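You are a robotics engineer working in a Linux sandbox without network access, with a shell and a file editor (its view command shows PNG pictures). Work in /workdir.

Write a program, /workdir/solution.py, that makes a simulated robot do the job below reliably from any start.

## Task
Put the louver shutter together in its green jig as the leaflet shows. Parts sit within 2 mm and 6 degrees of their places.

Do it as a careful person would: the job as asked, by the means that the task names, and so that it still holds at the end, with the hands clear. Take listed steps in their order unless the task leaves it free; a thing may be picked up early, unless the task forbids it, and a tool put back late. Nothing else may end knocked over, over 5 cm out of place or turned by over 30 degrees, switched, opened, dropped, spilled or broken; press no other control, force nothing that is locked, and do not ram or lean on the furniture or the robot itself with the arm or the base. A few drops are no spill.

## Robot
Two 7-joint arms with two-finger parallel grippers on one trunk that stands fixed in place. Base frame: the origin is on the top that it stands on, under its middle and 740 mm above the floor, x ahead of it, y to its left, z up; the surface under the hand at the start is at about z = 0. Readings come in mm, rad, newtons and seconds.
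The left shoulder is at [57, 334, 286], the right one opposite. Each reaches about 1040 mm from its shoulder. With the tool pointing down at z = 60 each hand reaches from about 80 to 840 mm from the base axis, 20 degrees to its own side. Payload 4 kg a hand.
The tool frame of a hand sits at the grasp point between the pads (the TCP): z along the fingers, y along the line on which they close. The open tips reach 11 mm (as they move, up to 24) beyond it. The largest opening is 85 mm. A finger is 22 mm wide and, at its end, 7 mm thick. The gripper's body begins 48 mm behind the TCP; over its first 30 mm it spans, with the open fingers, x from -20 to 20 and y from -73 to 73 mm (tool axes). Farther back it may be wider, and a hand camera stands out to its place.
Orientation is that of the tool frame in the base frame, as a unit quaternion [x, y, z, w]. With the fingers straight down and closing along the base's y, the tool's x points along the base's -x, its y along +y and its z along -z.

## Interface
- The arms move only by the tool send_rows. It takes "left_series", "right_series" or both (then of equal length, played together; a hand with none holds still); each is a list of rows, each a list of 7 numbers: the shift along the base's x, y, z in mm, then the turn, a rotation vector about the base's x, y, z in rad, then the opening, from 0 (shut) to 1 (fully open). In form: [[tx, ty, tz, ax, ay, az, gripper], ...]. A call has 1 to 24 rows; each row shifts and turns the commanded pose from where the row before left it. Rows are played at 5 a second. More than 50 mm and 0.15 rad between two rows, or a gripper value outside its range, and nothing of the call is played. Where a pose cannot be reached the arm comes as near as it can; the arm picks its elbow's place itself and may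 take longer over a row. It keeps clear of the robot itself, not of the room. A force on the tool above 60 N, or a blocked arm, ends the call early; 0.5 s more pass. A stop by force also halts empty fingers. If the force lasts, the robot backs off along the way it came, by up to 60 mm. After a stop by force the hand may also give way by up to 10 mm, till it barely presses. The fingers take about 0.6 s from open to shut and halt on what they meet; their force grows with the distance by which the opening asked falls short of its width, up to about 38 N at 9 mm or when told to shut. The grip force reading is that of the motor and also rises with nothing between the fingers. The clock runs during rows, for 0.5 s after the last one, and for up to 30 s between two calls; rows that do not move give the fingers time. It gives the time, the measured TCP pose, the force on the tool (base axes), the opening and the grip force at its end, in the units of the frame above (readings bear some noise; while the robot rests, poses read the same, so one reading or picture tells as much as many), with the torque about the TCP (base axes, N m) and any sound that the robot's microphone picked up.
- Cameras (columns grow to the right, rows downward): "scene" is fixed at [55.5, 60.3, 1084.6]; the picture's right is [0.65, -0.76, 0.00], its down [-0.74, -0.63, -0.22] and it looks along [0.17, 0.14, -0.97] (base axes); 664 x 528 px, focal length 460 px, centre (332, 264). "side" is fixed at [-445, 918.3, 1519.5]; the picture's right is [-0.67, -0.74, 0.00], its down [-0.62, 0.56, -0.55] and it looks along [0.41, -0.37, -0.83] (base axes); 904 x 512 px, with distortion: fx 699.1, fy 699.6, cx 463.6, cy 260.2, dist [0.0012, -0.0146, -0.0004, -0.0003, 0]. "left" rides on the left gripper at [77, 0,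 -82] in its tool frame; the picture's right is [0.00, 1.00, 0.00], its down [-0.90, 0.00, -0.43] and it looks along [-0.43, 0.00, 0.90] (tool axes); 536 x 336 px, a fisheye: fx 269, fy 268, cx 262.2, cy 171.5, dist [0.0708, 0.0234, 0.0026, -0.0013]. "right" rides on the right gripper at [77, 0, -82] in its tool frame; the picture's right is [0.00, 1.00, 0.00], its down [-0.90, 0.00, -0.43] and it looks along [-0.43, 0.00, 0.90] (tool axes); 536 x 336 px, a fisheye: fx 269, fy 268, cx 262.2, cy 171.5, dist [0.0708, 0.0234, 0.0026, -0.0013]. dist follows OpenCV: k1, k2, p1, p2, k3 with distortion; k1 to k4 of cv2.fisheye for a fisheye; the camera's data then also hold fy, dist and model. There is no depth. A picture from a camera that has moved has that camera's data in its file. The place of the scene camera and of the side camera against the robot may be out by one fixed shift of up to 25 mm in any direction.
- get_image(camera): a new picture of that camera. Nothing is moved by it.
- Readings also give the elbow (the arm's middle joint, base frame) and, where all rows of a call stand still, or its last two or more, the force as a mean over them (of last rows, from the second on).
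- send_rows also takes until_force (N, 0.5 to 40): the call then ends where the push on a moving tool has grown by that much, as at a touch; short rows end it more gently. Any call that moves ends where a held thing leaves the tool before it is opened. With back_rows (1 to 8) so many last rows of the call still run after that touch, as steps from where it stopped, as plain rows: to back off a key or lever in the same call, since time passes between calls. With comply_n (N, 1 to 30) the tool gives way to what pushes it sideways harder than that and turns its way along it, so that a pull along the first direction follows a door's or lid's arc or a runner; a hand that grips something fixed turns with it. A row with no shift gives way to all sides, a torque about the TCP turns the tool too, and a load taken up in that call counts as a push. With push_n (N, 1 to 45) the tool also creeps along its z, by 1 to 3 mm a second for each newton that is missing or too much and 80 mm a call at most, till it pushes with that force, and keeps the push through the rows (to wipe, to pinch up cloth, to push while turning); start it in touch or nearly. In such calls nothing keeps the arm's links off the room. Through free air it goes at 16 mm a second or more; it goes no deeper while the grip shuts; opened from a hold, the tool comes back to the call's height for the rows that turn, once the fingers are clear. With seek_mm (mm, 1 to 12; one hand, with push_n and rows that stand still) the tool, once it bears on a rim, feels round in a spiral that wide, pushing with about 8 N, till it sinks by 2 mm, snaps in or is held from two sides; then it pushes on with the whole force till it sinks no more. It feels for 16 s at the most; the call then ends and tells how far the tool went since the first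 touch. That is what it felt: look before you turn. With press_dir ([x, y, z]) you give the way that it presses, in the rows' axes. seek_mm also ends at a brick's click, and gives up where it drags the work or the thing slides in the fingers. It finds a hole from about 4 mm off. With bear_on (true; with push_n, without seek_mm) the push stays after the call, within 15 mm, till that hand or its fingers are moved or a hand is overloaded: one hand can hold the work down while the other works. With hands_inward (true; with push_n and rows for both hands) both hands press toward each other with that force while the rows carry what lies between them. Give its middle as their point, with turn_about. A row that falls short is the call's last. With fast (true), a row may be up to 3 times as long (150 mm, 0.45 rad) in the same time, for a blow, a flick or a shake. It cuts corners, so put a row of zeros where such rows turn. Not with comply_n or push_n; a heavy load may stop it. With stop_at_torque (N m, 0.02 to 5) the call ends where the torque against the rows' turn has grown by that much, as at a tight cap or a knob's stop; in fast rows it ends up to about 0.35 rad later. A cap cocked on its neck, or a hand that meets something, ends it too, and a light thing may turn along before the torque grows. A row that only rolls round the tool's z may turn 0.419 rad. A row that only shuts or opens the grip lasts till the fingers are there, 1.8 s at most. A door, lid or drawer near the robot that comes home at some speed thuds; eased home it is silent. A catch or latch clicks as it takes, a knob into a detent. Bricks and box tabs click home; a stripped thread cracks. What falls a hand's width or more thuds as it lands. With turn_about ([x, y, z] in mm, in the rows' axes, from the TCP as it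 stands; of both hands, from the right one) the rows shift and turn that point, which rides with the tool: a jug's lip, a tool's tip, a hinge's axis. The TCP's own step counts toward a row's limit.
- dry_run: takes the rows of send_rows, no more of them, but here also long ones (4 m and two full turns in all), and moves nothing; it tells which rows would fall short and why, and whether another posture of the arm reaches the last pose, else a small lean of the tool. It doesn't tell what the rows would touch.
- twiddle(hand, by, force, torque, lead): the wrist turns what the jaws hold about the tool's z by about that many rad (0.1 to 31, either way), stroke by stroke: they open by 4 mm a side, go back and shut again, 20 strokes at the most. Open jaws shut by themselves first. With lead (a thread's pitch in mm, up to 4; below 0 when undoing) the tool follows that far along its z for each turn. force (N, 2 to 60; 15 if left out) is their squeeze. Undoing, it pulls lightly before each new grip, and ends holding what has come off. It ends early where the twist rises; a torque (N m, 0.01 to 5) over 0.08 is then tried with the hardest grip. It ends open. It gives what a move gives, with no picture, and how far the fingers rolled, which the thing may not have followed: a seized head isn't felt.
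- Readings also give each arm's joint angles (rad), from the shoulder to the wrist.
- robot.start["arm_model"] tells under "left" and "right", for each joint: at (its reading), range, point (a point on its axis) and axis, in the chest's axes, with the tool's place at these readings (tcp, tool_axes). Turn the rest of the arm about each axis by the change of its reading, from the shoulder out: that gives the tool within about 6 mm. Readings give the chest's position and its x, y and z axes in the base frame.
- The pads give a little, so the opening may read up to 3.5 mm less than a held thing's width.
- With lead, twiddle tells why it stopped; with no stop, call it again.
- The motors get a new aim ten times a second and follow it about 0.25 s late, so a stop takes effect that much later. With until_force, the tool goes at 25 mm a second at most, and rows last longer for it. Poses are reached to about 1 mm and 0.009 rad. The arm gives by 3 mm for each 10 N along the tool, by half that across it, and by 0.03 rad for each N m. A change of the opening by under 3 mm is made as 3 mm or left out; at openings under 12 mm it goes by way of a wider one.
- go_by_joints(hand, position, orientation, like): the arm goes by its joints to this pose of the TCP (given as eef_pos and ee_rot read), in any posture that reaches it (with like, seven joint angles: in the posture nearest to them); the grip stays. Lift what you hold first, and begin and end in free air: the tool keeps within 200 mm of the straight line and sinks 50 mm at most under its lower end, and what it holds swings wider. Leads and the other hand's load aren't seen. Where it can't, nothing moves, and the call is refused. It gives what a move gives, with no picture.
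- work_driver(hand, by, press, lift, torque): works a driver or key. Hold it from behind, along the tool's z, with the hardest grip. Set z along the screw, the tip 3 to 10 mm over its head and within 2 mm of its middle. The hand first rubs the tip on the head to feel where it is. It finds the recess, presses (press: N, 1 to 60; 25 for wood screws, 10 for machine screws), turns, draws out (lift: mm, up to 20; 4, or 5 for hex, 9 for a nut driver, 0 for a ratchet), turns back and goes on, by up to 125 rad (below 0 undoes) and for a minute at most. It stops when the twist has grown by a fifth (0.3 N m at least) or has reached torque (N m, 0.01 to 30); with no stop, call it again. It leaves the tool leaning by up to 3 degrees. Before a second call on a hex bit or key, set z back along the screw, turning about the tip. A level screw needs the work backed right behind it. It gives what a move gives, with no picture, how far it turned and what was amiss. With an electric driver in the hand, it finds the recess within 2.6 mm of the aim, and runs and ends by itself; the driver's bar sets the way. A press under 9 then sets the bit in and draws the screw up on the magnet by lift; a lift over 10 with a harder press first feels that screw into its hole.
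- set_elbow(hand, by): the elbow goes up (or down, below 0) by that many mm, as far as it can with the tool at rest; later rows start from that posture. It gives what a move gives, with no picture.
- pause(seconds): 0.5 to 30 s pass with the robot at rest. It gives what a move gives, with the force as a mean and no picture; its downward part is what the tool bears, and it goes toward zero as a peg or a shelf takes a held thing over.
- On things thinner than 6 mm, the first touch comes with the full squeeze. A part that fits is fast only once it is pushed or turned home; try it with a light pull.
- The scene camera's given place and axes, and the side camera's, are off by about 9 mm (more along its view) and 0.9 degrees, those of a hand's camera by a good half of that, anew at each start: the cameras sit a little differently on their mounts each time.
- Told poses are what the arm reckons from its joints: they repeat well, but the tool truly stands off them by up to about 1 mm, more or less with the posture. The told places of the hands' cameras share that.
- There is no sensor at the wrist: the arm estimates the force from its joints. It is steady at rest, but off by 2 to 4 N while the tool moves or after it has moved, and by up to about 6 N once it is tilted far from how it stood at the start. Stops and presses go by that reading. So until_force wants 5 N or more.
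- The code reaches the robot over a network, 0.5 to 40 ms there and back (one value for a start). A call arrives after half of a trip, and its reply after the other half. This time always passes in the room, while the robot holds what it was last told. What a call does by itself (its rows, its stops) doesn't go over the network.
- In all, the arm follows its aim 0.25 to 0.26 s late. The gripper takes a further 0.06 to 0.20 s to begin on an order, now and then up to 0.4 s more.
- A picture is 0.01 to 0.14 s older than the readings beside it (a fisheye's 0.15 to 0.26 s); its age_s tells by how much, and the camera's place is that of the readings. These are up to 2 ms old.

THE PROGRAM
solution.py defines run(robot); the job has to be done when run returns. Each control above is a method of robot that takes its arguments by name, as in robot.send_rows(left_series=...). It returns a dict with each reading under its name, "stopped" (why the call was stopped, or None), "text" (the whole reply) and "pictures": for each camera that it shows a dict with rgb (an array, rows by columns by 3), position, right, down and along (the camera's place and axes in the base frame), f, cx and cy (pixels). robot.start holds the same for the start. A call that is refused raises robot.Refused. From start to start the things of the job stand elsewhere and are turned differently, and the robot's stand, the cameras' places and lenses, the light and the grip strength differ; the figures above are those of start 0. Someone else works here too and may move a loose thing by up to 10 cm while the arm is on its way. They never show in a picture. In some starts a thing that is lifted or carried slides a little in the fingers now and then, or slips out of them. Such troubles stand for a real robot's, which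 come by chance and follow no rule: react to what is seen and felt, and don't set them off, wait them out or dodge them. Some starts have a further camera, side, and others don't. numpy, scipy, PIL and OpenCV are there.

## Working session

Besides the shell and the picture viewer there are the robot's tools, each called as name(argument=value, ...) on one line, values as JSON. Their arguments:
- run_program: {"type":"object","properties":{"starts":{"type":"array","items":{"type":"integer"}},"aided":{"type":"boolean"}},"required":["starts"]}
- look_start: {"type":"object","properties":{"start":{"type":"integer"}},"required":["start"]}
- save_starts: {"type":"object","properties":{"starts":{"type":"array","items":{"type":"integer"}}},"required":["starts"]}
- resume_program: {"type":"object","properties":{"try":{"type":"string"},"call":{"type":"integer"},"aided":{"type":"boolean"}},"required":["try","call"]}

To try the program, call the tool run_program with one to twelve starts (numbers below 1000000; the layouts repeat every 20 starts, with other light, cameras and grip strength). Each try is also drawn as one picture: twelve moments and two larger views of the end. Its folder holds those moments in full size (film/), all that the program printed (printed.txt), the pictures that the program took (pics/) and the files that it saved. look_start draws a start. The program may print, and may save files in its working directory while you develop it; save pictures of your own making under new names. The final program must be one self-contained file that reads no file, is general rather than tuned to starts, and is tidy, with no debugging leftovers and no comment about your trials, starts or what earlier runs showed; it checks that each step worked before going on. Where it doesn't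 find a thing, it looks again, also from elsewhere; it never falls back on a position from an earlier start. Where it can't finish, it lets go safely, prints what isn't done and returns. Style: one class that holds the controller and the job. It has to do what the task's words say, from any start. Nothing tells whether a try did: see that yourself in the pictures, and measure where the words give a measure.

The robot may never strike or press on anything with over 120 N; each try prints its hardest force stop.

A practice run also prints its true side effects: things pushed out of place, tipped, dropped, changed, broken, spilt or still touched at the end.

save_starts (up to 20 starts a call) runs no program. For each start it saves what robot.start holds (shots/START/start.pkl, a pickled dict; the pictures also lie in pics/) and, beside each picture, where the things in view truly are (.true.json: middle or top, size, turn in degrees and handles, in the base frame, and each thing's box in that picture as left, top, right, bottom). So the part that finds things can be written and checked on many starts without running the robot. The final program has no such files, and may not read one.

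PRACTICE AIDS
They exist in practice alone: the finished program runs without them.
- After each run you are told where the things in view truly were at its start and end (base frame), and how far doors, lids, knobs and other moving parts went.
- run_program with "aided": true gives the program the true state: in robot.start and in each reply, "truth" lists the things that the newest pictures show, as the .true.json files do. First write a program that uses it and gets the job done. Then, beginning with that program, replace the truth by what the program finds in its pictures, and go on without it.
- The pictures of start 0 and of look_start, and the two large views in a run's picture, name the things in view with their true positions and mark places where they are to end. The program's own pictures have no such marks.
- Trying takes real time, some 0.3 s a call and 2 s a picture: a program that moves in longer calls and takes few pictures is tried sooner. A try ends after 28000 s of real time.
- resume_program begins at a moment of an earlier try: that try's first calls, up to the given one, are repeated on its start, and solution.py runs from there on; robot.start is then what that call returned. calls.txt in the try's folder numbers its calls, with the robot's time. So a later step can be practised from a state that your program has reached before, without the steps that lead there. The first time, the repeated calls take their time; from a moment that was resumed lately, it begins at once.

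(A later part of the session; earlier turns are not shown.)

```bash
cd /workdir && ls && wc -l src/*.py solution.py && cat drop.sh lg.sh build.py && cat src/dev.py
```

```text
base0.py
build.py
c1.py
drop.sh
ed.py
exp
fing.py
hist.py
jig.pkl
jig2.pkl
joints.py
lg.sh
lib.py
m1.py
m2.py
m3.py
m4.py
m5.py
meas.py
mont.py
one.py
pics
rp.py
rq.py
runs
sf.py
shots
solution.py
src
start0
stats.py
t1.py
t2.py
t3.py
t4.py
t5.py
t6.py
t7.py
track.py
v
vis0.py
world.py
   371 src/a_geometry.py
   185 src/b_vision.py
   256 src/c_detect.py
   239 src/d_parts.py
    68 src/dev.py
   753 src/e_class.py
     4 src/z_run.py
  1911 solution.py
  3787 total
#!/bin/bash
# drop.sh SEED DROP SKIP [state]
printf "\nSEED=$1\nDROP=$2\nSKIP=$3\nATTEMPTS=6\n" > /tmp/d.py; python3 /workdir/build.py exp/drops.py /tmp/d.py $4
#!/bin/bash
d=${1:+/workdir/runs/$1/}; d=${d:-$(ls -d /workdir/runs/*/ | tail -1)}; echo $d
grep -v "${2:-insert\|elbow\|in hand\|look 0.[789]\|gripped\|^   \[}" $d/log.txt | cut -c1-${W:-200}
import sys,glob
parts=sorted(glob.glob('/workdir/src/[a-y]_*.py'))
args=sys.argv[1:]
if args[:1]==['final']:
    text=''.join(open(p).read() for p in parts+['/workdir/src/z_run.py'])
    text=''.join(l for l in text.splitlines(True) if not l.rstrip().endswith('#dbg'))
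else:
    text=''.join(open(p).read() for p in parts+['/workdir/src/dev.py']+[a for a in args if a.endswith('.py')])
    for a in args:
        if a.endswith('.pkl'): text+='\nRESUME = %r\n'%glob.glob('/workdir/runs/'+a)[0]
open('/workdir/solution.py','w').write(text)


# ======== development harness (not part of the final file)
import pickle as _pickle, time as _time, traceback as _tb


import builtins as _b
_log = open('log.txt', 'w')


def print(*a):
    _b.print(*a, file=_log, flush=True)
    if not (str(a[0]).startswith('  ') or 'call' in a[1:2] or a[0] == 'jig'): _b.print(*a)


class _Recorder:
    def __init__(s, robot):
        s._r = robot; s.start = robot.start; s.Refused = robot.Refused; s.n = 0; s.t0 = _time.time(); s.truth = None
        s._f = open('replies.pkl', 'wb'); s._dump('start', {}, robot.start)

    def _dump(s, name, kw, r):
        if isinstance(r, dict):
            r = dict(r)
            r['pictures'] = {k: dict(p, rgb=cv2.imencode('.png', p['rgb'])[1]) for k, p in (r.get('pictures') or {}).items() if k in HANDS}
        _pickle.dump((name, kw, r), s._f); s._f.flush()

    def true(s, item):
        near = [t for t in getattr(s, 'truth', None) or [] if item.kind.split()[-1] in t['name']]
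        if not near: return ''
        t = min(near, key=lambda t: np.linalg.norm(item.pose[:3, 3] - t['centre']))
        d = np.array(t['centre']) - item.pose[:3, 3] + (item.kind == 'hinge stile') * 2.75 * item.pose[:3, 1]
        return 'true-est %s tilt %s' % ((d @ item.pose[:3, :3]).round(1), t['tilt']) if np.linalg.norm(d) < 25 else ''

    def checkpoint(s, job):
        _pickle.dump({k: v for k, v in vars(job).items() if k not in ('robot', 'reading')}, open('state_%03d.pkl' % s.n, 'wb'))

    def mishap(s, job):
        s.checkpoint(job); kinds = set(job.missing()) | {i.kind for i in job.held.values() if i}
        print('MISHAP at call', s.n, job.active, pv(job.tool(job.active)), kinds)

    def __getattr__(s, name):
        f = getattr(s._r, name)
        def call(**kw):
            try:
                r = f(**kw)
            except s.Refused as e:
                s._dump(name, kw, 'REFUSED ' + str(e)); print('REFUSED', name, e); raise
            s.n += 1; s._dump(name, kw, r); s.truth = r.get('truth')
            if r.get('stopped'): print('   [%d]' % s.n, r['stopped'][:90])
            return r
        return call


def run(robot):
    rec = _Recorder(robot)
    if 'RESUME' in globals():
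        job = ShutterAssembly.__new__(ShutterAssembly)
        vars(job).update({'tried': [], 'losses': {}, 'focus': None, **_pickle.load(open(RESUME, 'rb'))}, robot=rec, reading=robot.start)
        rec.n = int(RESUME[-7:-4])
        if 'left_eef_pos' not in job.reading:
            job.reading = rec.pause(seconds=0.5)
    else:
        job = ShutterAssembly(rec)
    try:
        experiment(job) if 'experiment' in globals() else job.run()
    except Exception:
        print(_tb.format_exc())
    print('calls', rec.n, 'real', round(_time.time() - rec.t0), 'cpu', round(_time.process_time()), 'robot t', job.reading['t'])
```

resume_program(try="027_start19", call=350, aided=true)

```text
start 19: the program ran to its end; ended at 580 s after 0 calls; force stops 0; side effects: none; picture: runs/028_start19/film.png
truly, at the start (base frame, mm): hinge stile middle [360.0, 241.0, 14.0], turned -178.0 degrees; plain stile middle [319.0, 317.0, 14.0], turned 176.0 degrees; shutter rail middle [369.0, -475.0, 14.0], turned 106.0 degrees; cover strip middle [361.0, 381.0, 5.0], turned 1.0 degrees; shutter rail middle [515.0, -344.0, 14.0], turned -179.0 degrees; cover strip middle [334.0, 477.0, 5.0], turned 170.0 degrees; corner peg middle [495.0, 112.0, 19.0], turned 116.0 degrees; corner peg middle [415.0, -343.0, 19.0], turned 173.0 degrees; corner peg middle [363.0, -177.0, 19.0], turned -70.0 degrees; corner peg middle [629.0, -282.0, 19.0], turned 155.0 degrees; louver slat middle [302.0, -226.0, 22.0], turned -90.0 degrees; louver slat middle [302.0, -254.0, 22.0], turned -90.0 degrees; louver slat middle [302.0, -282.0, 22.0], turned -90.0 degrees; louver slat middle [302.0, -310.0, 22.0], turned -90.0 degrees; louver slat middle [302.0, -338.0, 22.0],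 turned -90.0 degrees; louver slat middle [302.0, -366.0, 22.0], turned -90.0 degrees
truly, at the end (base frame, mm): hinge stile middle [257.0, 20.0, 26.0], turned -90.0 degrees; plain stile middle [415.0, 20.0, 26.0], turned -90.0 degrees; shutter rail middle [338.0, -110.0, 26.0], turned 90.0 degrees; cover strip middle [361.0, 381.0, 5.0], turned 1.0 degrees; shutter rail middle [337.0, 150.0, 26.0], turned -90.0 degrees; cover strip middle [334.0, 477.0, 5.0], turned 170.0 degrees; corner peg middle [259.0, 150.0, 34.0], turned 123.0 degrees; corner peg middle [416.0, -110.0, 34.0], turned 175.0 degrees; corner peg middle [260.0, -110.0, 34.0], turned -34.0 degrees; corner peg middle [415.0, 150.0, 34.0], turned -146.0 degrees; louver slat middle [302.0, -226.0, 22.0], turned -90.0 degrees; louver slat middle [302.0, -254.0, 22.0], turned -90.0 degrees; louver slat middle [302.0, -282.0, 22.0], turned -90.0 degrees; louver slat middle [302.0, -310.0, 22.0], turned -90.0 degrees; louver slat middle [302.0, -338.0, 22.0], turned -90.0 degrees; louver slat middle [302.0, -366.0, 22.0], turned -90.0 degrees
Traceback (most recent call last):
  File "solution.py", line 1869, in run
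    experiment(job) if 'experiment' in globals() else job.run()
    ~~~~~~~~~~^^^^^
  File "solution.py", line 1904, in experiment
    job.robot.checkpoint(job); job.fill(place)
    ~~~~~~~~~~~~~~~~~~~~^^^^^
  File "solution.py", line 1839, in checkpoint
    _pickle.dump({k: v for k, v in vars(job).items() if k not in ('robot', 'reading')}, open('state_%03d.pkl' % s.n, 'wb'))
    ~~~~~~~~~~~~^^^^^^^^^^^^^^^^^^^^^^^^^^^^^^^^^^^^^^^^^^^^^^^^^^^^^^^^^^^^^^^^^^^^^^^^^^^^^^^^^^^^^^^^^^^^^^^^^^^^^^^^^^^
AttributeError: Can't get local object 'experiment.<locals>.my_follow'

calls 350 real 0 cpu 0 robot t 580.1
```

```bash
cd /workdir && cat exp/drops.py && cat src/e_class.py
```

```text
# ---- injected slips: the fingers open at a random moment of a carry
def experiment(job):
    import random
    rnd = random.Random(int(abs(job.reading['left_eef_pos'][0]) * 10) + SEED)
    rec, follow, grasp, state = job.robot, job.follow, job.grasp, Record(left=None, n=Counter())

    def my_grasp(hand, item, *a):
        grasp(hand, item, *a)
        k = sum(1 for p in job.places if p.item)
        state.left = None
        if state.n[k] < 2 and rnd.random() < DROP.get(item.kind, DROP.get('*', 0)) / (1 + 2 * state.n[k]):
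            state.left = rnd.choice([rnd.randint(1, 5), rnd.randint(3, 16)]); state.k = k

    def my_follow(hand, poses, **o):
        if state.left is None or not job.held[hand] or o or gap(job.tool(hand), poses[-1])[0] < 8:
            return follow(hand, poses, **o)
        if len(poses) <= state.left:
            state.left -= len(poses); return follow(hand, poses, **o)
        n, state.left = state.left, None; state.n[state.k] += 1
        rows = job.rows(hand, poses)[:n + 3]
        for r in rows[n:]: r[6] = (job.held[hand].width + 14) / 85
        print('  INJECT', job.held[hand].kind, pv(poses[n] @ job.held[hand].grip))
        job.reading = rec.send_rows(**{hand + '_series': rows})
        job.reading['stopped'] = 'injected slip'
        return False
    job.follow, job.grasp = my_follow, my_grasp
    for place in job.places:
        if not job.jig: job.survey()
        if not place.item and place.kind not in SKIP:
            job.robot.checkpoint(job); job.fill(place)


# ---------------------------------------------------------------- the controller and the job

TABLE_AREA = ((0, 780), (-660, 800))
SURVEY_HEIGHT = 320.0
SURVEY_STATIONS = ((480, 140, 250), (310, 10, 175), (480, 320, 120), (520, 470, 190), (360, 620, 260))
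SWEEP_CHANGES = ((0, 0, 0), (-30, 60, -35), (20, -70, 35))
LOOK_HEIGHT = 56.0
SPOTS_COMPARED = 40
DETOUR_COST = 12.0
HANDOVER_COST = 14.0
RETRY_COST = 1.5
HANDS_APART = 6.0
PRESS_FORCE = 32.0
ATTEMPTS = 8
USUAL_JOINTS = [0.0, 0.3, 0.0, 1.5, 0.0, 1.4]
MAX_ROWS = 24
FRAME_KINDS = ("hinge stile", "plain stile", "rail")


class ShutterAssembly:
    """Builds the shutter; a step that cannot be done raises RuntimeError."""

    def __init__(self, robot):
        self.robot = robot
        self.reading = robot.start
        self.opening = {hand: FULL_OPENING for hand in HANDS}
        self.mount = {hand: Record(pose=np.eye(4), table=None) for hand in HANDS}
        self.held = {hand: None for hand in HANDS}
        self.active = None
        self.sweeps = 0
        self.tried = []
        self.focus = None
        self.losses = {}
        self.jig = None
        self.fixtures = []
        self.loose = []
        self.places = leaflet_places()

    def seated(self):
        return [place.item for place in self.places if place.item]

    def things(self):
        return self.fixtures + self.seated() + self.loose

    # ------------------------------------------------------------ moving

    def tool(self, hand):
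        pose = shift(*self.reading[hand + "_eef_pos"])
        pose[:3, :3] = Rotation.from_quat(self.reading[hand + "_ee_rot"]).as_matrix()
        return pose

    def rows(self, hand, poses):
        share = self.opening[hand] / FULL_OPENING
        return [[*offset(a, b).tolist(), share] for a, b in zip([self.tool(hand)] + poses, poses)]

    def follow(self, hand, poses, **options):
        """Play the poses; tells whether the tool arrived without a stop."""
        rows = self.rows(hand, poses)
        for first in range(0, len(rows), MAX_ROWS):
            series = rows[first:first + MAX_ROWS]
            self.reading = self.robot.send_rows(**{hand + "_series": series}, **options)
            if self.held[hand]:
                self.focus = self.tool(hand)[:3, 3]
            distance, angle = gap(self.tool(hand), poses[first + len(series) - 1])
            if self.reading["stopped"] or distance > 8 or angle > 4:
                return False
        return True

    def arm_bodies(self, hand):
        tool, elbow = self.tool(hand), np.array(self.reading[hand + "_elbow"])
        return [(tool, gripper_boxes(self.reading[hand + "_width"])), limb(shoulder(hand), elbow, 55),
                limb(elbow, transform(tool, -WRIST_TO_TCP * Z), 50)]

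    def furniture(self, but=()):
        """All that stands still, except for some things."""
        room = bodies([item for item in self.things() if all(item is not own for own in but)])
        return room + [(UPRIGHT, np.r_[TRUNK, TABLE])]

    def obstacles(self, hand):
        """What this hand and its load have to keep clear of."""
        load = self.held[other(hand)]
        carried = [(self.tool(other(hand)) @ load.grip, SHAPES[load.kind].boxes)] if load else []
        return solids(self.furniture() + self.arm_bodies(other(hand)) + carried)

    def route(self, hand, goal):
        """A free path to the goal, as low and as direct as arm and room allow; None without one."""
        start, scene, load = self.tool(hand), self.obstacles(hand), self.held[hand]
        points, stride = gripper_skin(self.opening[hand]), 24.0 if load else 35.0
        if load:
            points = np.r_[points, transform(load.grip, skin(SHAPES[load.kind].boxes, 9))]
        ends = [(end, clearance(transform(end, points), scene) - 2) for end in (start, goal)]
        now = posture(hand, start)

        def free(pose, wanted):
            margin = min(wanted, *(room + wanted / 140 * np.hypot(*(pose - end)[:2, 3]) for end, room in ends))
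            return clearance(transform(pose, points), scene, 15) > margin

        def leg(first, last, wanted):
            yaw = heading(first, last)
            for turn in (yaw, yaw - np.copysign(360, yaw)):
                path = blend(first, last, turn, stride)
                arm = posture(hand, [first] + path)
                if np.abs(np.diff(arm.roll)).max() < 180:
                    within_reach = (np.abs(arm.roll).max() < max(ROLL_LIMIT + 8, abs(now.roll[0]) + 3)
                                    and arm.strain.max() < max(1, now.strain[0]) + 0.1)
                    return path if within_reach and all(free(pose, wanted) for pose in path[::-4] + path) else None
            return None

        groups = waypoints(start, goal, points)
        for wanted in (14, 4):
            path = find_way(hand, start, goal, groups, functools.partial(leg, wanted=wanted))
            if path:
                return path
        return None

    def travel(self, hand, goal):
        """Take the tool to the goal; where the arm cannot go on, it comes back the same way."""
        start, path = self.tool(hand), self.route(hand, goal)
        if path is None:
            raise RuntimeError(f"the {hand} hand has no free way to {goal[:3, 3].round()}")
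        if not self.follow(hand, path):
            reason = self.reading["stopped"]
            if not reason:
                reached = np.argmin([sum(gap(self.tool(hand), pose)) for pose in path])
                back = [*path[:reached][::-1], start]
                self.follow(hand, blend(self.tool(hand), back[0]) + back[1:])
            raise RuntimeError(f"the {hand} hand did not get through: {reason or 'out of reach'}")
        droop = posture(hand, goal).elbow[0] - self.reading[hand + "_elbow"][2]
        if droop > 10:
            self.reading = self.robot.set_elbow(hand=hand, by=float(droop))
            print('  elbow', round(droop), np.degrees(self.reading[hand + '_joint angles']).round(), offset(goal, self.tool(hand)).round(2))  #dbg

    def rise(self, hand, height):
        """Take the tool straight up, and the arm out of a posture that leans backward."""
        self.slide(hand, max(height - self.tool(hand)[2, 3], 0) * Z, 25.0)
        joints = self.reading[hand + "_joint angles"]
        if joints[1] < 0:
            self.slide(hand, max(SURVEY_HEIGHT - self.tool(hand)[2, 3], 0) * Z, 25.0)
            self.reading = self.robot.go_by_joints(hand=hand, position=list(self.reading[hand + "_eef_pos"]),
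                                                   orientation=list(self.reading[hand + "_ee_rot"]),
                                                   like=USUAL_JOINTS + [joints[6]])
            print('  unflipped', np.degrees(self.reading[hand + '_joint angles']).round())  #dbg

    def park(self, hand):
        rest = shift(200, 720 * SIDE[hand], SURVEY_HEIGHT) @ spin(Z, 240 * SIDE[hand]) @ DOWN
        if gap(self.tool(hand), rest)[0] > 120:
            self.travel(hand, rest)

    def take_over(self, hand):
        self.park(other(hand))
        self.active = hand

    # ------------------------------------------------------------ looking

    def picture(self, hand):
        self.reading = self.robot.pause(seconds=0.5)
        picture = self.robot.get_image(camera=hand)["pictures"][hand]
        own = gripper_boxes(self.reading[hand + "_width"])[:-BOXES_BEHIND_CAMERA]
        screens = [(self.tool(hand), own), (np.eye(4), TRUNK)] + self.arm_bodies(other(hand))
        screens += bodies([item for item in self.fixtures if item.kind == "leaflet"])
        return make_view(picture, self.mount[hand], screens)

    def pictures_from(self, hand, poses):
        """A picture from each of the tool poses that the hand can get to."""
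        views = []
        for pose in poses:
            if effort(hand, pose) < np.inf:
                self.take_over(hand)
                if self.route(hand, pose):
                    self.travel(hand, pose)
                    views.append(self.picture(hand))
        return views

    def sweep(self):
        """Pictures of the whole table from both hands, each time from somewhat other places."""
        dx, dy, turn = SWEEP_CHANGES[self.sweeps % len(SWEEP_CHANGES)]
        self.sweeps += 1
        return [view for hand in HANDS for view in self.pictures_from(
            hand, [shift(x + dx, (y + dy) * SIDE[hand], SURVEY_HEIGHT) @ spin(Z, (yaw + turn) * SIDE[hand]) @ DOWN
                   for x, y, yaw in SURVEY_STATIONS])]

    def look_round(self, hand, centre):
        """Close pictures of a point on the table from three sides."""
        home = np.degrees(np.arctan2(*(shoulder(hand) - centre)[1::-1]))
        poses = []
        for turn, height in ((-110, 200), (0, 150), (110, 200)):
            choices = [shift(*centre[:2], height) @ spin(Z, home) @ spin(Y, lean) @ spin(Z, turn) @ DOWN
                       for lean in (0, -15, 15, -30, 30)]
            poses += [pose for pose in choices if effort(hand, pose) < 4][:1]
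        return self.pictures_from(hand, poses)

    def calibrate(self, views, reaches):
        """Fit the jig together with the true places of the cameras on the hands."""
        unknowns = [resting(self.jig, 20)] + [unknown(mount, 10, 1) for mount in self.mount.values()]
        for kind, stage in zip(("jig plate", "jig"), reaches):
            self.jig.kind = kind
            fit(views, [self.jig], self.things(), unknowns, stage)
            unknowns += [unknown(view.drift, 0.4, 0.06) for view in views]
            for view in views:
                mask_screens(view)

    def survey(self):
        """Find the jig, calibrate on it, and find all else on the table."""
        if self.jig: return  #dbg
        for hand in HANDS:
            self.rise(hand, SURVEY_HEIGHT)
        views = []
        for _ in SWEEP_CHANGES:
            views += self.sweep()
            for mount in self.mount.values():
                mount.table = table_colour([view for view in views if view.mount is mount])
            self.jig = find_jig(views, TABLE_AREA)
            if self.jig:
                break
        else:
            raise RuntimeError("the jig is not to be seen")
        self.calibrate(views, [(14, 9, 6), (4,)])
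        leaflet = find_leaflet(views, self.jig)
        self.fixtures = [self.jig, leaflet, thing("wall", shift(leaflet.pose[0, 3]))]
        for view in views:
            view.screens += bodies([leaflet])
            view.drift.pose = np.eye(4)
        for hand in HANDS[::-1]:
            views += self.look_round(hand, self.jig.pose[:3, 3])
        self.calibrate(views, [(10, 6, 4), (4, 3, 2, 2)])
        print('jig', pv(self.jig.pose), 'leaflet', pv(leaflet.pose), round(leaflet.evidence, 2), [pv(m.pose) for m in self.mount.values()])  #dbg
        self.take_stock(views, TABLE_AREA)
        if self.missing():
            self.take_stock(views + self.sweep(), TABLE_AREA)

    def missing(self):
        """The kinds of the parts that are still needed but have no known place, one for each."""
        needed = Counter(place.kind for place in self.places if not place.item)
        return needed - Counter(item.kind for item in self.loose + [*filter(None, self.held.values())])

    def take_stock(self, views, area, least=0.6):
        """Forget the loose parts that are gone from their places, and look for the missing ones."""
        for item in list(self.loose):
            near = [view for view in nearest_views(views, item) if shown(view, item) > 0.7]
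            if len(near) > 1:
                fit(near, [item], self.things(), [resting(item, 1.5)], (3, 2))
                if evidence(near, item, self.things()) < 0.5:
                    print('  gone', item.kind, pv(item.pose), round(evidence(near, item, self.things()), 2))  #dbg
                    self.loose.remove(item)
        unseen = {"rack", "peg block"} - {item.kind for item in self.fixtures}
        for item in recognise(views, area, FIXTURES, unseen | {"full " + kind for kind in unseen}, self.things()):
            if item.kind == "full rack":
                item.kind = "rack"
                self.loose += [thing("slat", item.pose @ place) for place in RACK_PLACES]
            self.fixtures.append(item)
        found = recognise(views, area, LOOSE_PARTS, self.missing(), self.things(), least)
        for item in sorted(found, key=lambda item: -item.evidence):
            print('  found', item.kind, pv(item.pose), round(item.evidence, 2), item.kind in self.missing())  #dbg
            if item.kind in self.missing():
                self.loose.append(item)

    def adopt_stray(self, views, area, place):
        """Look for a part that lies anyhow, and again from close by; one in an empty place counts as seated."""
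        goal, entry = matching_pose(place, self.jig), PARTS[place.kind].entry
        slope = np.degrees(entry / np.linalg.norm(long_axis(place.kind))) / 2
        hints = [goal @ shift(z=rise * entry) @ spin(Y, tilt * slope)
                 for rise, tilt in ((0, 0), (0.3, 0), (0.6, 0), (1, 0), (0.5, 1), (0.5, -1))]
        hints += [rack.pose @ slot for rack in self.fixtures for slot in RACK_PLACES
                  if (rack.kind, place.kind) == ("rack", "slat")]
        item = find_stray(views, place.kind, area, self.things(), hints)
        if item:
            centre = item.pose[:3, 3]
            views += self.look_round(self.active, centre) or self.look_round(other(self.active), centre)
            item = find_stray(views, place.kind, around(centre), self.things(), [item.pose])
< truncated lines 304-512 >
...s")
        goal = item.pose @ grip
        self.opening[hand] = stance.opening
        self.trim(hand, moved(goal, reach * stance.way))
        self.slide(hand, (goal - self.tool(hand))[:3, 3] @ stance.way * stance.way, 5.0, until_force=10)
        if gap(self.tool(hand), goal)[0] < 3.5:
            self.set_opening(hand, 0.0)
            print('  gripped', self.reading[hand + '_width'], self.reading[hand + '_grip_force'], self.reading[hand + '_ft_force'], pv(inverse(goal) @ self.tool(hand)))  #dbg
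            if self.holds(hand, stance.width):
                item.grip, item.width = inverse(grip), stance.width
                self.held = {hand: item, other(hand): None}
                return
            self.set_opening(hand, stance.opening)
        self.slide(hand, reach * stance.way)
        raise RuntimeError(f"the fingers did not get the {item.kind}")

    def pick(self, hand, item, stance):
        lowest = transform(stance.tool, gripper_skin(stance.opening))[:, 2].min()
        reach = max(LOOK_HEIGHT - lowest, 30) / stance.way[2]
        self.focus = item.pose[:3, 3]
        self.take_over(hand)
        self.grasp(hand, item, stance, reach, unknown(item, (3, 3, 0.5), (0.7, 0.7, 3)) if item.stray else resting(item, 3))
        if not self.slide(hand, (reach + 5) * stance.way):
            raise RuntimeError(f"the {item.kind} did not come up: {self.reading['stopped']}")

    def push_free(self, item):
        """Push a part that no grip can take into the open; if that cannot be done, it is left where it is."""
        hand, tool, stroke = next(self.pushes(item), (None, None, None))
        self.focus = item.pose[:3, 3]
        print('  push', hand, hand and (pv(tool), stroke))  #dbg
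        if hand:
            self.take_over(hand)
            self.opening[hand] = 0.0
            self.travel(hand, moved(tool, 60 * Z))
            self.trim(hand, moved(tool, 60 * Z))
            if self.slide(hand, -60 * Z, 5.0, until_force=10):
                self.slide(hand, stroke, 4.0, until_force=12)
            self.slide(hand, 60 * Z)
        else:
            self.fixtures.append(item)
        self.loose.remove(item)

    def hand_over(self, giver, meeting):
        """Pass the load to the other hand in the air."""
        item, taker = self.held[giver], other(giver)
        self.travel(giver, meeting.pose @ meeting.stances[giver].tool)
        self.measure_load(giver)
        item.pose = self.tool(giver) @ item.grip
        stance = meeting.stances[taker]
        self.grasp(taker, item, stance_at(item.pose @ stance.tool, stance.width), 40, unknown(item, 1.5, 1))
        self.set_opening(giver, meeting.stances[giver].opening)
        self.slide(giver, -60 * self.tool(giver)[:3, 2])
        self.take_over(taker)

    def put_down(self, hand, stance):
        """Lower the load till it touches, and leave it there."""
        item = self.held[hand]
        self.slide(hand, min(stance.tool[2, 3] + 20 - self.tool(hand)[2, 3], 0) * Z, 5.0, until_force=8)
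        self.slide(hand, (stance.tool[2, 3] - 1.5 - self.tool(hand)[2, 3]) * Z, 2.0, until_force=8)
        self.set_opening(hand, stance.opening)
        item.pose, item.stray, self.held[hand] = stance.tool @ item.grip, False, None
        self.loose.append(item)
        self.slide(hand, 50 * Z)

    def put_aside(self, hand, place):
        """Put the load on the free spot from which it can best go on to the place."""
        item, tool, scene = self.held[hand], self.tool(hand), solids(self.furniture())
        middle, endings, choices = (tool + self.jig.pose @ place.pose)[:3, 3] / 2, self.endings(place), []
        for spot in self.free_spots(item, middle):
            stance = best_stance(hand, spot @ PARTS[item.kind].alike @ inverse(item.grip), item.width, scene, bound=12)
            if stance:
                onward = [plan.cost for plan in self.picks(thing(item.kind, spot), endings)]
                choices.append((stance.cost + min(onward, default=WORST_PLAN), stance))
            if len(choices) == SPOTS_COMPARED:
                break
        for _, stance in sorted(choices, key=lambda choice: choice[0]):
            if self.route(hand, moved(stance.tool, 45 * Z)):
                print('  aside', pv(stance.tool @ item.grip), round(_, 1), len(choices))  #dbg
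                self.travel(hand, moved(stance.tool, 45 * Z))
                return self.put_down(hand, stance)
        lowest = transform(tool @ item.grip, outline(item.kind))[:, 2].min()
        self.put_down(hand, stance_at(moved(tool, -lowest * Z), item.width))

    def measure_load(self, hand):
        """Find how the part sits in the fingers."""
        item, view, tool = self.held[hand], self.picture(hand), self.tool(hand)
        if not self.holds(hand, item.width):
            raise RuntimeError(f"the {item.kind} slipped out of the hand")
        for scale in (1, 2.5):
            guesses = [tool @ shift(x * scale, 0, z * scale) @ spin(Y, pivot * scale) @ item.grip
                       for x, z in ((0, 0), (0, 4), (4, 0), (-4, 0)) for pivot in (0, -4, 4, -8, 8)]
            item.pose = guesses[0]
            play = (1, 0.5, 2.5) if item.kind == "peg" else (2, 1, 3)
            spread = unknown(item, np.multiply(play, (scale, 1, scale)), (1, 3 * scale, 1), tool[:3, :3])
            seen = self.measure(view, item, guesses, spread)
            print('  in hand', round(seen, 2), pv(inverse(item.grip) @ inverse(tool) @ item.pose), self.reading[hand + '_width'], self.robot.true(item))  #dbg
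            if seen > 0.4:
                item.grip = inverse(tool) @ item.pose
                return

    def insert(self, hand, goal, grip, stages):
        """Lower the load toward the goal in stages; tells whether it got through them.

        A stage shifts the load along the goal's x and y, turns it about y and z, and lowers it to a height.
        """
        def height():
            return (inverse(goal) @ self.tool(hand) @ grip)[2, 3]

        for x, y, tilt, yaw, low in stages:
            self.trim(hand, goal @ shift(x, y, height()) @ spin(Z, yaw) @ spin(Y, tilt) @ inverse(grip))
            before = pv(inverse(goal) @ self.tool(hand) @ grip)  #dbg
            self.slide(hand, (low - height()) * goal[:3, 2], 1.3, until_force=12)
            print('  insert', before, '->', pv(inverse(goal) @ self.tool(hand) @ grip), self.reading[hand + '_ft_force'])  #dbg
            if height() > max(low, 0) + 3.5:
                return False
        return True

    def feel_for_hole(self, hand):
        """Let the load, which bears on a rim, feel round for its hole; tells whether it sank in."""
        start = self.tool(hand)
        self.follow(hand, [start] * 2, push_n=10, seek_mm=5, press_dir=[0, 0, -1])
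        print('  seek', offset(start, self.tool(hand))[:3].round(1), self.reading['text'][-300:].split('chest')[0])  #dbg
        return start[2, 3] - self.tool(hand)[2, 3] > 6

    def seat(self, hand, place):
        """Put the load into its place and let it go; tells False if this grip does not serve for that."""
        item, kind, goal = self.held[hand], PARTS[place.kind], matching_pose(place, self.jig)
        tools = goal @ kind.alike @ inverse(item.grip)
        tools = tools[tools[:, :3, 2] @ goal[:3, 2] < -0.7]
        stance = best_stance(hand, tools, item.width, solids(self.furniture()), kind.shortfalls)
        if not stance:
            return False
        way, low, turn = goal[:3, 2], stance.shortfall, inverse(goal) @ stance.tool @ item.grip
        aside = 11 * (item.kind == "peg") * stance.tool[:3, 1]
        hover = moved(stance.tool, (kind.entry + kind.hover) * way + aside)
        if not self.route(hand, hover):
            return False
        self.travel(hand, hover)
        watched = np.sign((inverse(goal) @ stance.tool @ CAMERA)[0, 3])
        for end, nudge in ((watched, 0), (-watched, 0), (watched, 1.2), (-watched, -1.2)):
            self.measure_load(hand)
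            goal = matching_pose(place, self.jig)
            stages = [(x * end + nudge, y, tilt * end, yaw * end, height) for x, y, tilt, yaw, height in kind.stages]
            done = self.insert(hand, goal, item.grip @ inverse(turn), stages + [(0, 0, 0, 0, low or -1.5)])
            if item.kind == "peg":
                done = done or self.feel_for_hole(hand)
            elif done:
                self.measure_load(hand)
                done = misfit(item, self.tool(hand) @ item.grip, goal)[1] < (low + kind.entry) / 2
            if done:
                break
            self.slide(hand, (hover - self.tool(hand))[:3, 3] @ way * way)
            self.slide(hand, aside)
        else:
            raise RuntimeError("it does not go in")
        self.set_opening(hand, stance.opening)
        item.pose, item.stray = goal @ turn, False
        self.held[hand], place.item = None, item
        self.slide(hand, (45 - low) * way)
        return True

    def station_over(self, hand, height):
        """A pose of the tool at that height over where it is, as upright as arm and room allow."""
        tool, scene = moved(self.tool(hand), (height - self.tool(hand)[2, 3]) * Z), self.obstacles(hand)
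        for pose in (upright(tool, share) for share in (1, 0.75, 0.5, 0.25)):
            if effort(hand, pose) < np.inf and clearance(transform(pose, gripper_skin(self.opening[hand])), scene) > 6:
                return pose
        return tool

    def inspect(self, hand, place):
        """Look at a seated part; tells how far it is to the side of its place and over it."""
        item, goal = place.item, matching_pose(place, self.jig)
        self.travel(hand, self.station_over(hand, 100))
        item.pose = moved(item.pose, goal[:3, 3] - item.pose[:3, 3])
        guesses = [moved(item.pose, rise * goal[:3, 2]) for rise in np.arange(0, PARTS[place.kind].entry, 2.5)]
        seen = self.measure(self.picture(hand), item, guesses, unknown(item, (1, 1, 8), (1, 1, 1), goal[:3, :3]))
        print('  confirm', round(seen, 2), pv(inverse(self.jig.pose @ place.pose) @ nearest_alike(item, self.jig.pose @ place.pose)), np.round(misfit(item, item.pose, goal), 1), self.robot.true(item))  #dbg
        return misfit(item, item.pose, goal) if seen > 0.45 else (np.inf, np.inf)

    def press(self, hand, place, height):
        """Push home with the shut fingers a part that stands that high; tells how high it is felt to end."""
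        goal, half = matching_pose(place, self.jig), SHAPES[place.kind].boxes[:, 1].max(0)
        top = transform(goal, (half[2] + height / 2) * Z)
        top[2] = goal[2, 3] + np.abs(goal[2, :3]) @ half
        tool = self.station_over(hand, 100)
        tips = transform(tool, gripper_skin(0.0))
        tool = moved(tool, top - tips[tips[:, 2] < tips[:, 2].min() + 1].mean(0))
        self.opening[hand] = 0.0
        self.travel(hand, moved(tool, (height + 8) * Z))
        self.trim(hand, moved(tool, (height + 8) * Z))
        self.slide(hand, -(height + 8 + 10) * Z, 1.5, until_force=PRESS_FORCE)
        felt = self.tool(hand)[2, 3] - tool[2, 3]
        print('  press', round(felt, 1), self.reading[hand + '_ft_force'], self.robot.true(place.item))  #dbg
        self.slide(hand, 30 * Z)
        return felt

    def confirm(self, hand, place):
        """Make sure that a part which was let go is home; pegs are a push fit."""
        if place.kind == "peg":
            aside, height = 0, abs(self.press(hand, place, PARTS["peg"].shortfalls[0]))
        else:
            aside, height = self.inspect(hand, place)
            if aside < 4 and 3 < height < PARTS[place.kind].entry - 4:
                self.press(hand, place, height)
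                aside, height = self.inspect(hand, place)
        if aside > 4 or height > 3:
            place.item = None
            raise RuntimeError("it is not in its place")

    # ------------------------------------------------------------ the job

    def bring(self, place):
        """Take a part to the place, with a new grip on the way if no one grip serves at both ends."""
        for _ in range(4):
            t0 = _time.process_time()  #dbg
            plan = self.plan(place, self.endings(place))
            print(place.name, 'call', self.robot.n, plan.hand, 'cost %.1f %.1f' % (plan.cost, plan.stance.cost), 'grip', pv(inverse(plan.item.pose) @ plan.stance.tool), plan.stance.opening, 'MEET ' + pv(plan.meeting.pose) + pv(plan.meeting.stances[other(plan.hand)].tool) if plan.meeting else '', 'cpu %.1f' % (_time.process_time() - t0))  #dbg
            self.tried.append(plan)
            self.pick(plan.hand, plan.item, plan.stance)
            if plan.meeting:
                self.hand_over(plan.hand, plan.meeting)
            if self.seat(self.active, place):
                return self.confirm(self.active, place)
            self.measure_load(self.active)
            self.put_aside(self.active, place)
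        raise RuntimeError("there is no way to bring it")

    def free_hands(self, place):
        """Put down what is held, and lift the hands clear of the work."""
        for hand, item in self.held.items():
            if item:
                self.set_opening(hand, 0.0)
                if not self.holds(hand, item.width):
                    self.held[hand] = None
        for hand in sorted(HANDS, key=lambda hand: bool(self.held[hand])):
            if self.held[hand]:
                self.take_over(hand)
            self.rise(hand, 100)
            if self.held[hand]:
                self.measure_load(hand)
                self.put_aside(hand, place)

    def fill(self, place):
        """Get a part into the place; after a mishap, take stock where it happened and try again."""
        self.tried, self.focus = [], matching_pose(place, self.jig)[:3, 3]
        for attempt in range(ATTEMPTS):
            try:
                if attempt:
                    self.free_hands(place)
                    self.search(place)
                return None if place.item else self.bring(place)
            except (RuntimeError, self.robot.Refused) as trouble:
                print(f"{place.name}: {trouble}")
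                self.robot.mishap(self)  #dbg
        raise RuntimeError(f"{place.name} could not be put in")

    def run(self):
        place = self.places[0]
        try:
            self.survey()
            for place in self.places:
                if place.item: continue  #dbg
                self.robot.checkpoint(self)  #dbg
                self.fill(place)
        except (RuntimeError, self.robot.Refused) as trouble:
            print(f"Giving up: {trouble}.")
        try:
            self.free_hands(place)
            for hand in HANDS:
                self.park(hand)
        except (RuntimeError, self.robot.Refused) as trouble:
            print(f"The hands are not parked: {trouble}.")
        empty = [place.name for place in self.places if not place.item]
        print("Not done: " + ", ".join(empty) if empty else "The shutter is together.")
```

```bash
cd /workdir && sed -n 268,482p src/e_class.py
```

```text
        if item:
            centre = item.pose[:3, 3]
            views += self.look_round(self.active, centre) or self.look_round(other(self.active), centre)
            item = find_stray(views, place.kind, around(centre), self.things(), [item.pose])
        if not item:
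            return False
        print('  adopted', self.robot.true(item))  #dbg
        for empty in self.places:
            if empty.kind == item.kind and not empty.item:
                aside, height = misfit(item, item.pose, matching_pose(empty, self.jig))
                if aside < 3 and height < (PARTS["peg"].entry - 6 if item.kind == "peg" else 3):
                    empty.item = item
                    if item.kind == "peg":
                        self.confirm(self.active, empty)
                    return True
        item.stray = True
        self.loose.append(item)
        return True

    def search(self, place):
        """Take stock where the work was last, and of the whole table if a part for the place is missing after that."""
        centre, views, self.opening = self.focus, [], dict.fromkeys(HANDS, FULL_OPENING)
        for hand, area in ((self.active, around(centre)), (other(self.active), around(centre)), (None, TABLE_AREA)):
            views += self.look_round(hand, centre) if hand else self.sweep()
            if len(views) > 1:
                self.take_stock(views, area, 0.72)
                while self.missing()[place.kind] and self.adopt_stray(views, area, place):
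                    pass
                if not self.missing()[place.kind]:
                    return
        self.losses[place.kind] = centre

    def measure(self, view, item, guesses, spread):
        """Fit a part and the frame in the jig to one view; tells how well the part is confirmed."""
        best_fit(view, spread, self.things(), guesses, (10, 6, 3))
        frame = [bar for bar in self.seated() if bar.kind in FRAME_KINDS and bar is not item]
        unknowns = [spread, unknown(view.drift, 0.5, 0.08)]
        unknowns += [unknown(bar, (0.4, 0.4, 0.05), (0.01, 0.01, 0.2)) for bar in frame]
        fit([view], [item, self.jig] + frame, self.things(), unknowns, (3, 2))
        return evidence([view], item, self.things())

    # ------------------------------------------------------------ planning a grip

    def choice(self, hand, grip, cost):
        """A hand with a grip; what has been tried for the present place costs more."""
        wear = sum(RETRY_COST * (1 + (earlier.grip is grip)) for earlier in self.tried if earlier.hand == hand)
        return Record(hand=hand, grip=grip, cost=cost + grip.cost + wear)

    def endings(self, place):
        """Each hand with each grip that can seat a part in the place, the cheapest first."""
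        kind, goal = PARTS[place.kind], matching_pose(place, self.jig)
        scene = solids(self.furniture([item for item in self.loose if item.stray]))
        endings = []
        for hand, grip in itertools.product(HANDS, kind.grips):
            stance = grip.seats and best_stance(hand, goal @ kind.alike @ grip.tool, grip.width, scene, kind.shortfalls)
            if stance:
                endings.append(self.choice(hand, grip, stance.cost))
        return sorted(endings, key=lambda ending: ending.cost)

    def any_grips(self, kind, cost):
        return sorted((self.choice(hand, grip, cost) for grip in PARTS[kind].grips for hand in HANDS),
                      key=lambda choice: choice.cost)

    def picks(self, item, choices, bound=WORST_PLAN, improving=True):
        """Plans to pick the item up with one of the hands and grips, which come cheapest first."""
        scene, plans = solids(self.furniture([item])), []
        for choice in choices:
            cost = choice.cost + 0.3 * (choice.hand != self.active)
            if choice.cost >= bound:
                break
            tools = item.pose @ PARTS[item.kind].alike @ choice.grip.tool
            stance = best_stance(choice.hand, tools, choice.grip.width, scene, bound=bound - cost)
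            if stance:
                plans.append(Record(item=item, hand=choice.hand, grip=choice.grip, stance=stance,
                                    cost=cost + stance.cost, meeting=None))
                bound = plans[-1].cost if improving else bound
        return sorted(plans, key=lambda plan: plan.cost)

    def meeting(self, item, stances):
        """The best pose in the air for a part that both hands hold, and its cost."""
        poses = meeting_poses(*(stances[hand].tool for hand in HANDS))
        costs = sum(effort(hand, poses @ stances[hand].tool) for hand in HANDS) + 0.01 * poses[:, 2, 3]
        scene, shell = solids(self.furniture([item])), skin(SHAPES[item.kind].boxes, 20)
        points = np.concatenate([shell] + [transform(s.tool, gripper_skin(s.opening + 20)) for s in stances.values()])
        best, bound = None, WORST_PLAN
        for n in np.argsort(costs):
            if costs[n] >= bound:
                break
            beneath = transform(poses[n], shell) * [1, 1, 0] + 40 * Z
            cost = costs[n] + 0.15 * (40 - clearance(beneath, scene, 40))
            if cost < bound and clearance(transform(poses[n], points), scene) > 20:
                best, bound = poses[n], cost
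        return best, bound

    def plan_handover(self, item, endings, bound):
        """The best way to pick the item up with one hand and pass it to the other; None without one."""
        takers = endings + [choice for choice in self.any_grips(item.kind, DETOUR_COST) if choice.grip.seats]
        givers = [choice for choice in self.any_grips(item.kind, 0) if choice.grip.cost < MAKESHIFT_COST]
        pairs = [(plan.cost + taker.cost + HANDOVER_COST, plan, taker)
                 for plan in self.picks(item, givers, bound, improving=False)
                 for taker in takers if taker.hand != plan.hand]
        best, trials = None, 0
        for cost, plan, taker in sorted(pairs, key=lambda pair: pair[0])[:1500]:
            if cost + 3 > bound or trials > 40:
                break
            giver = stance_at(inverse(item.pose) @ plan.stance.tool, plan.stance.width)
            tools = PARTS[item.kind].alike @ taker.grip.tool
            for tool in tools[np.abs(np.abs(tools[:, :3, 1] @ giver.tool[:3, 1]) - 0.5) > 0.49]:
                stances = {plan.hand: giver, taker.hand: stance_at(tool, taker.grip.width)}
                if hands_gap(*stances.values()) > HANDS_APART:
                    pose, extra = self.meeting(item, stances)
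                    trials += 1
                    if pose is not None and cost + extra < bound:
                        bound = cost + extra
                        best = Record(**{**vars(plan), "cost": bound, "meeting": Record(pose=pose, stances=stances)})
        return best

    def plan(self, place, endings):
        """How to take up one of the parts for the place.

        Best is one grip for the whole way, then a new grip from the table or in the air, and last just
        to get the part into the open. Parts that have gone astray come first, then the nearest.
        """
        goal = matching_pose(place, self.jig)
        items = sorted((item for item in self.loose if item.kind == place.kind), key=lambda item: gap(item.pose, goal)[0])
        if not items:
            self.focus = self.losses.pop(place.kind, goal[:3, 3])
            raise RuntimeError(f"no {place.kind} is to be seen")
        choices = self.any_grips(place.kind, DETOUR_COST)
        useful = sorted(endings + [choice for choice in choices if choice.grip.seats], key=lambda choice: choice.cost)
        for group in ([item for item in items if item.stray], items):
            best, bound = None, WORST_PLAN
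            for rank, item in enumerate(group):
                for plan in self.picks(item, useful, bound - rank)[:1]:
                    best, bound = plan, plan.cost + rank
            for item in group:
                best = self.plan_handover(item, endings, best.cost if best else WORST_PLAN) or best
            for item in group:
                best = best or next(iter(self.picks(item, choices)), None)
            if best:
                return best
        self.push_free(items[0])
        raise RuntimeError(f"there was no way to take hold of the {place.kind}")

    def pushes(self, item):
        """Hands, poses of the shut fingers and straight strokes that take a cornered part into the open."""
        points, fingers = transform(item.pose, outline(item.kind)), gripper_skin(0.0)
        room, own = solids(self.furniture([item])), solids(bodies([item]))
        foot = np.r_[item.pose[:2, 3], points[:, 2].min() + 2.5 + fingertip(0)]
        for length, angle in itertools.product((30, 55, 80), range(0, 360, 15)):
            facing = spin(Z, heading(UPRIGHT, self.jig.pose) + angle)
            stroke = np.outer(np.linspace(0, length, 12), facing[:3, 0])[:, None]
            if (clearance((points + stroke + 2 * Z).reshape(-1, 3), room) < -1.5 or not self.picks(
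                    thing(item.kind, moved(item.pose, stroke[-1, 0])), self.any_grips(item.kind, 0), MAKESHIFT_COST)):
                continue
            for hand, yaw in itertools.product(HANDS, (90, -90, 0, 180)):
                tools = (shift(*foot) @ facing @ shift(-back) @ spin(Z, yaw) @ DOWN for back in itertools.count(10, 3))
                tool = next(tool for tool in tools if clearance(transform(tool, fingers), own) > 3)
                swept = (transform(tool, fingers) + stroke).reshape(-1, 3)
                if effort(hand, [tool, moved(tool, 70 * Z)]).max() < np.inf and clearance(swept, room) > 1.5:
                    yield hand, tool, stroke[-1, 0]

    def free_spots(self, item, near):
        """Poses with room round the part, among the things on the table or in the empty jig; the nearest first."""
        table = Delaunay([known.pose[:2, 3] for known in self.things() if known.kind != "wall"])
        grounds = [shift(*point) for point in itertools.product(range(200, 560, 45), range(-540, 660, 45))
                   if table.find_simplex(point) >= 0]
        if item.kind in FRAME_KINDS:
            grounds += [self.jig.pose @ shift(x, y, JIG_PAD) for x in (-25, 25) for y in (-50, 0, 50)]
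        grounds.sort(key=lambda ground: np.hypot(ground[0, 3] - 380, ground[1, 3] - near[1]))
        scene = solids(bodies([known for known in self.things() if known is not item]) + [(UPRIGHT, TRUNK)])
        points = skin(SHAPES[item.kind].boxes, 15)
        for ground, yaw, rest in itertools.product(grounds, range(0, 360, 30), PARTS[item.kind].rests):
            pose = ground @ spin(Z, yaw) @ rest
            if clearance(transform(pose, points) + 20 * Z, scene) > 19:
                yield pose

    # ------------------------------------------------------------ handling a part

    def set_opening(self, hand, opening):
        self.opening[hand] = opening
        self.follow(hand, [self.tool(hand)] * 3)

    def trim(self, hand, goal):
        """Bring the tool as near to a close goal as the steps of the arm's aim allow."""
        for _ in range(4):
            miss = offset(self.tool(hand), goal) / AIM_STEP
            step = np.trunc(miss + 0.43 * np.sign(miss)) * AIM_STEP
            if not step.any():
                break
            end = moved(self.tool(hand), step[:3], step[3:])
            if not self.follow(hand, blend(self.tool(hand), end, stride=15) + [end]):
                raise RuntimeError(f"the {hand} hand fell short: {self.reading['stopped']}")

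    def slide(self, hand, step, stride=14.0, **options):
        """Shift the tool along a straight line; tells whether it got all the way."""
        tool = self.tool(hand)
        return self.follow(hand, blend(tool, moved(tool, step), stride=stride), **options)

    def holds(self, hand, width):
        return max(width - 4.5, 1.2) < self.reading[hand + "_width"] < width + 2

    def grasp(self, hand, item, stance, reach, spread):
        """Look at the part from that far short of the stance, then go in and shut the fingers on it."""
        grip = inverse(item.pose) @ stance.tool
        self.opening[hand] = min(stance.opening + 20, FULL_OPENING)
        self.travel(hand, moved(stance.tool, reach * stance.way))
        self.loose = [loose for loose in self.loose if loose is not item]
        view = self.picture(hand)
        fit([view], [item], self.things(), [spread], (10, 6, 3, 2))
        print('  look', round(evidence([view], item, self.things()), 2), pv(item.pose), 'moved', offset(spread.prior, item.pose)[:3].round(1), self.robot.true(item))  #dbg
        if evidence([view], item, self.things()) < 0.42:
            raise RuntimeError(f"the {item.kind} is not where it was")
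        goal = item.pose @ grip
        self.opening[hand] = stance.opening
```

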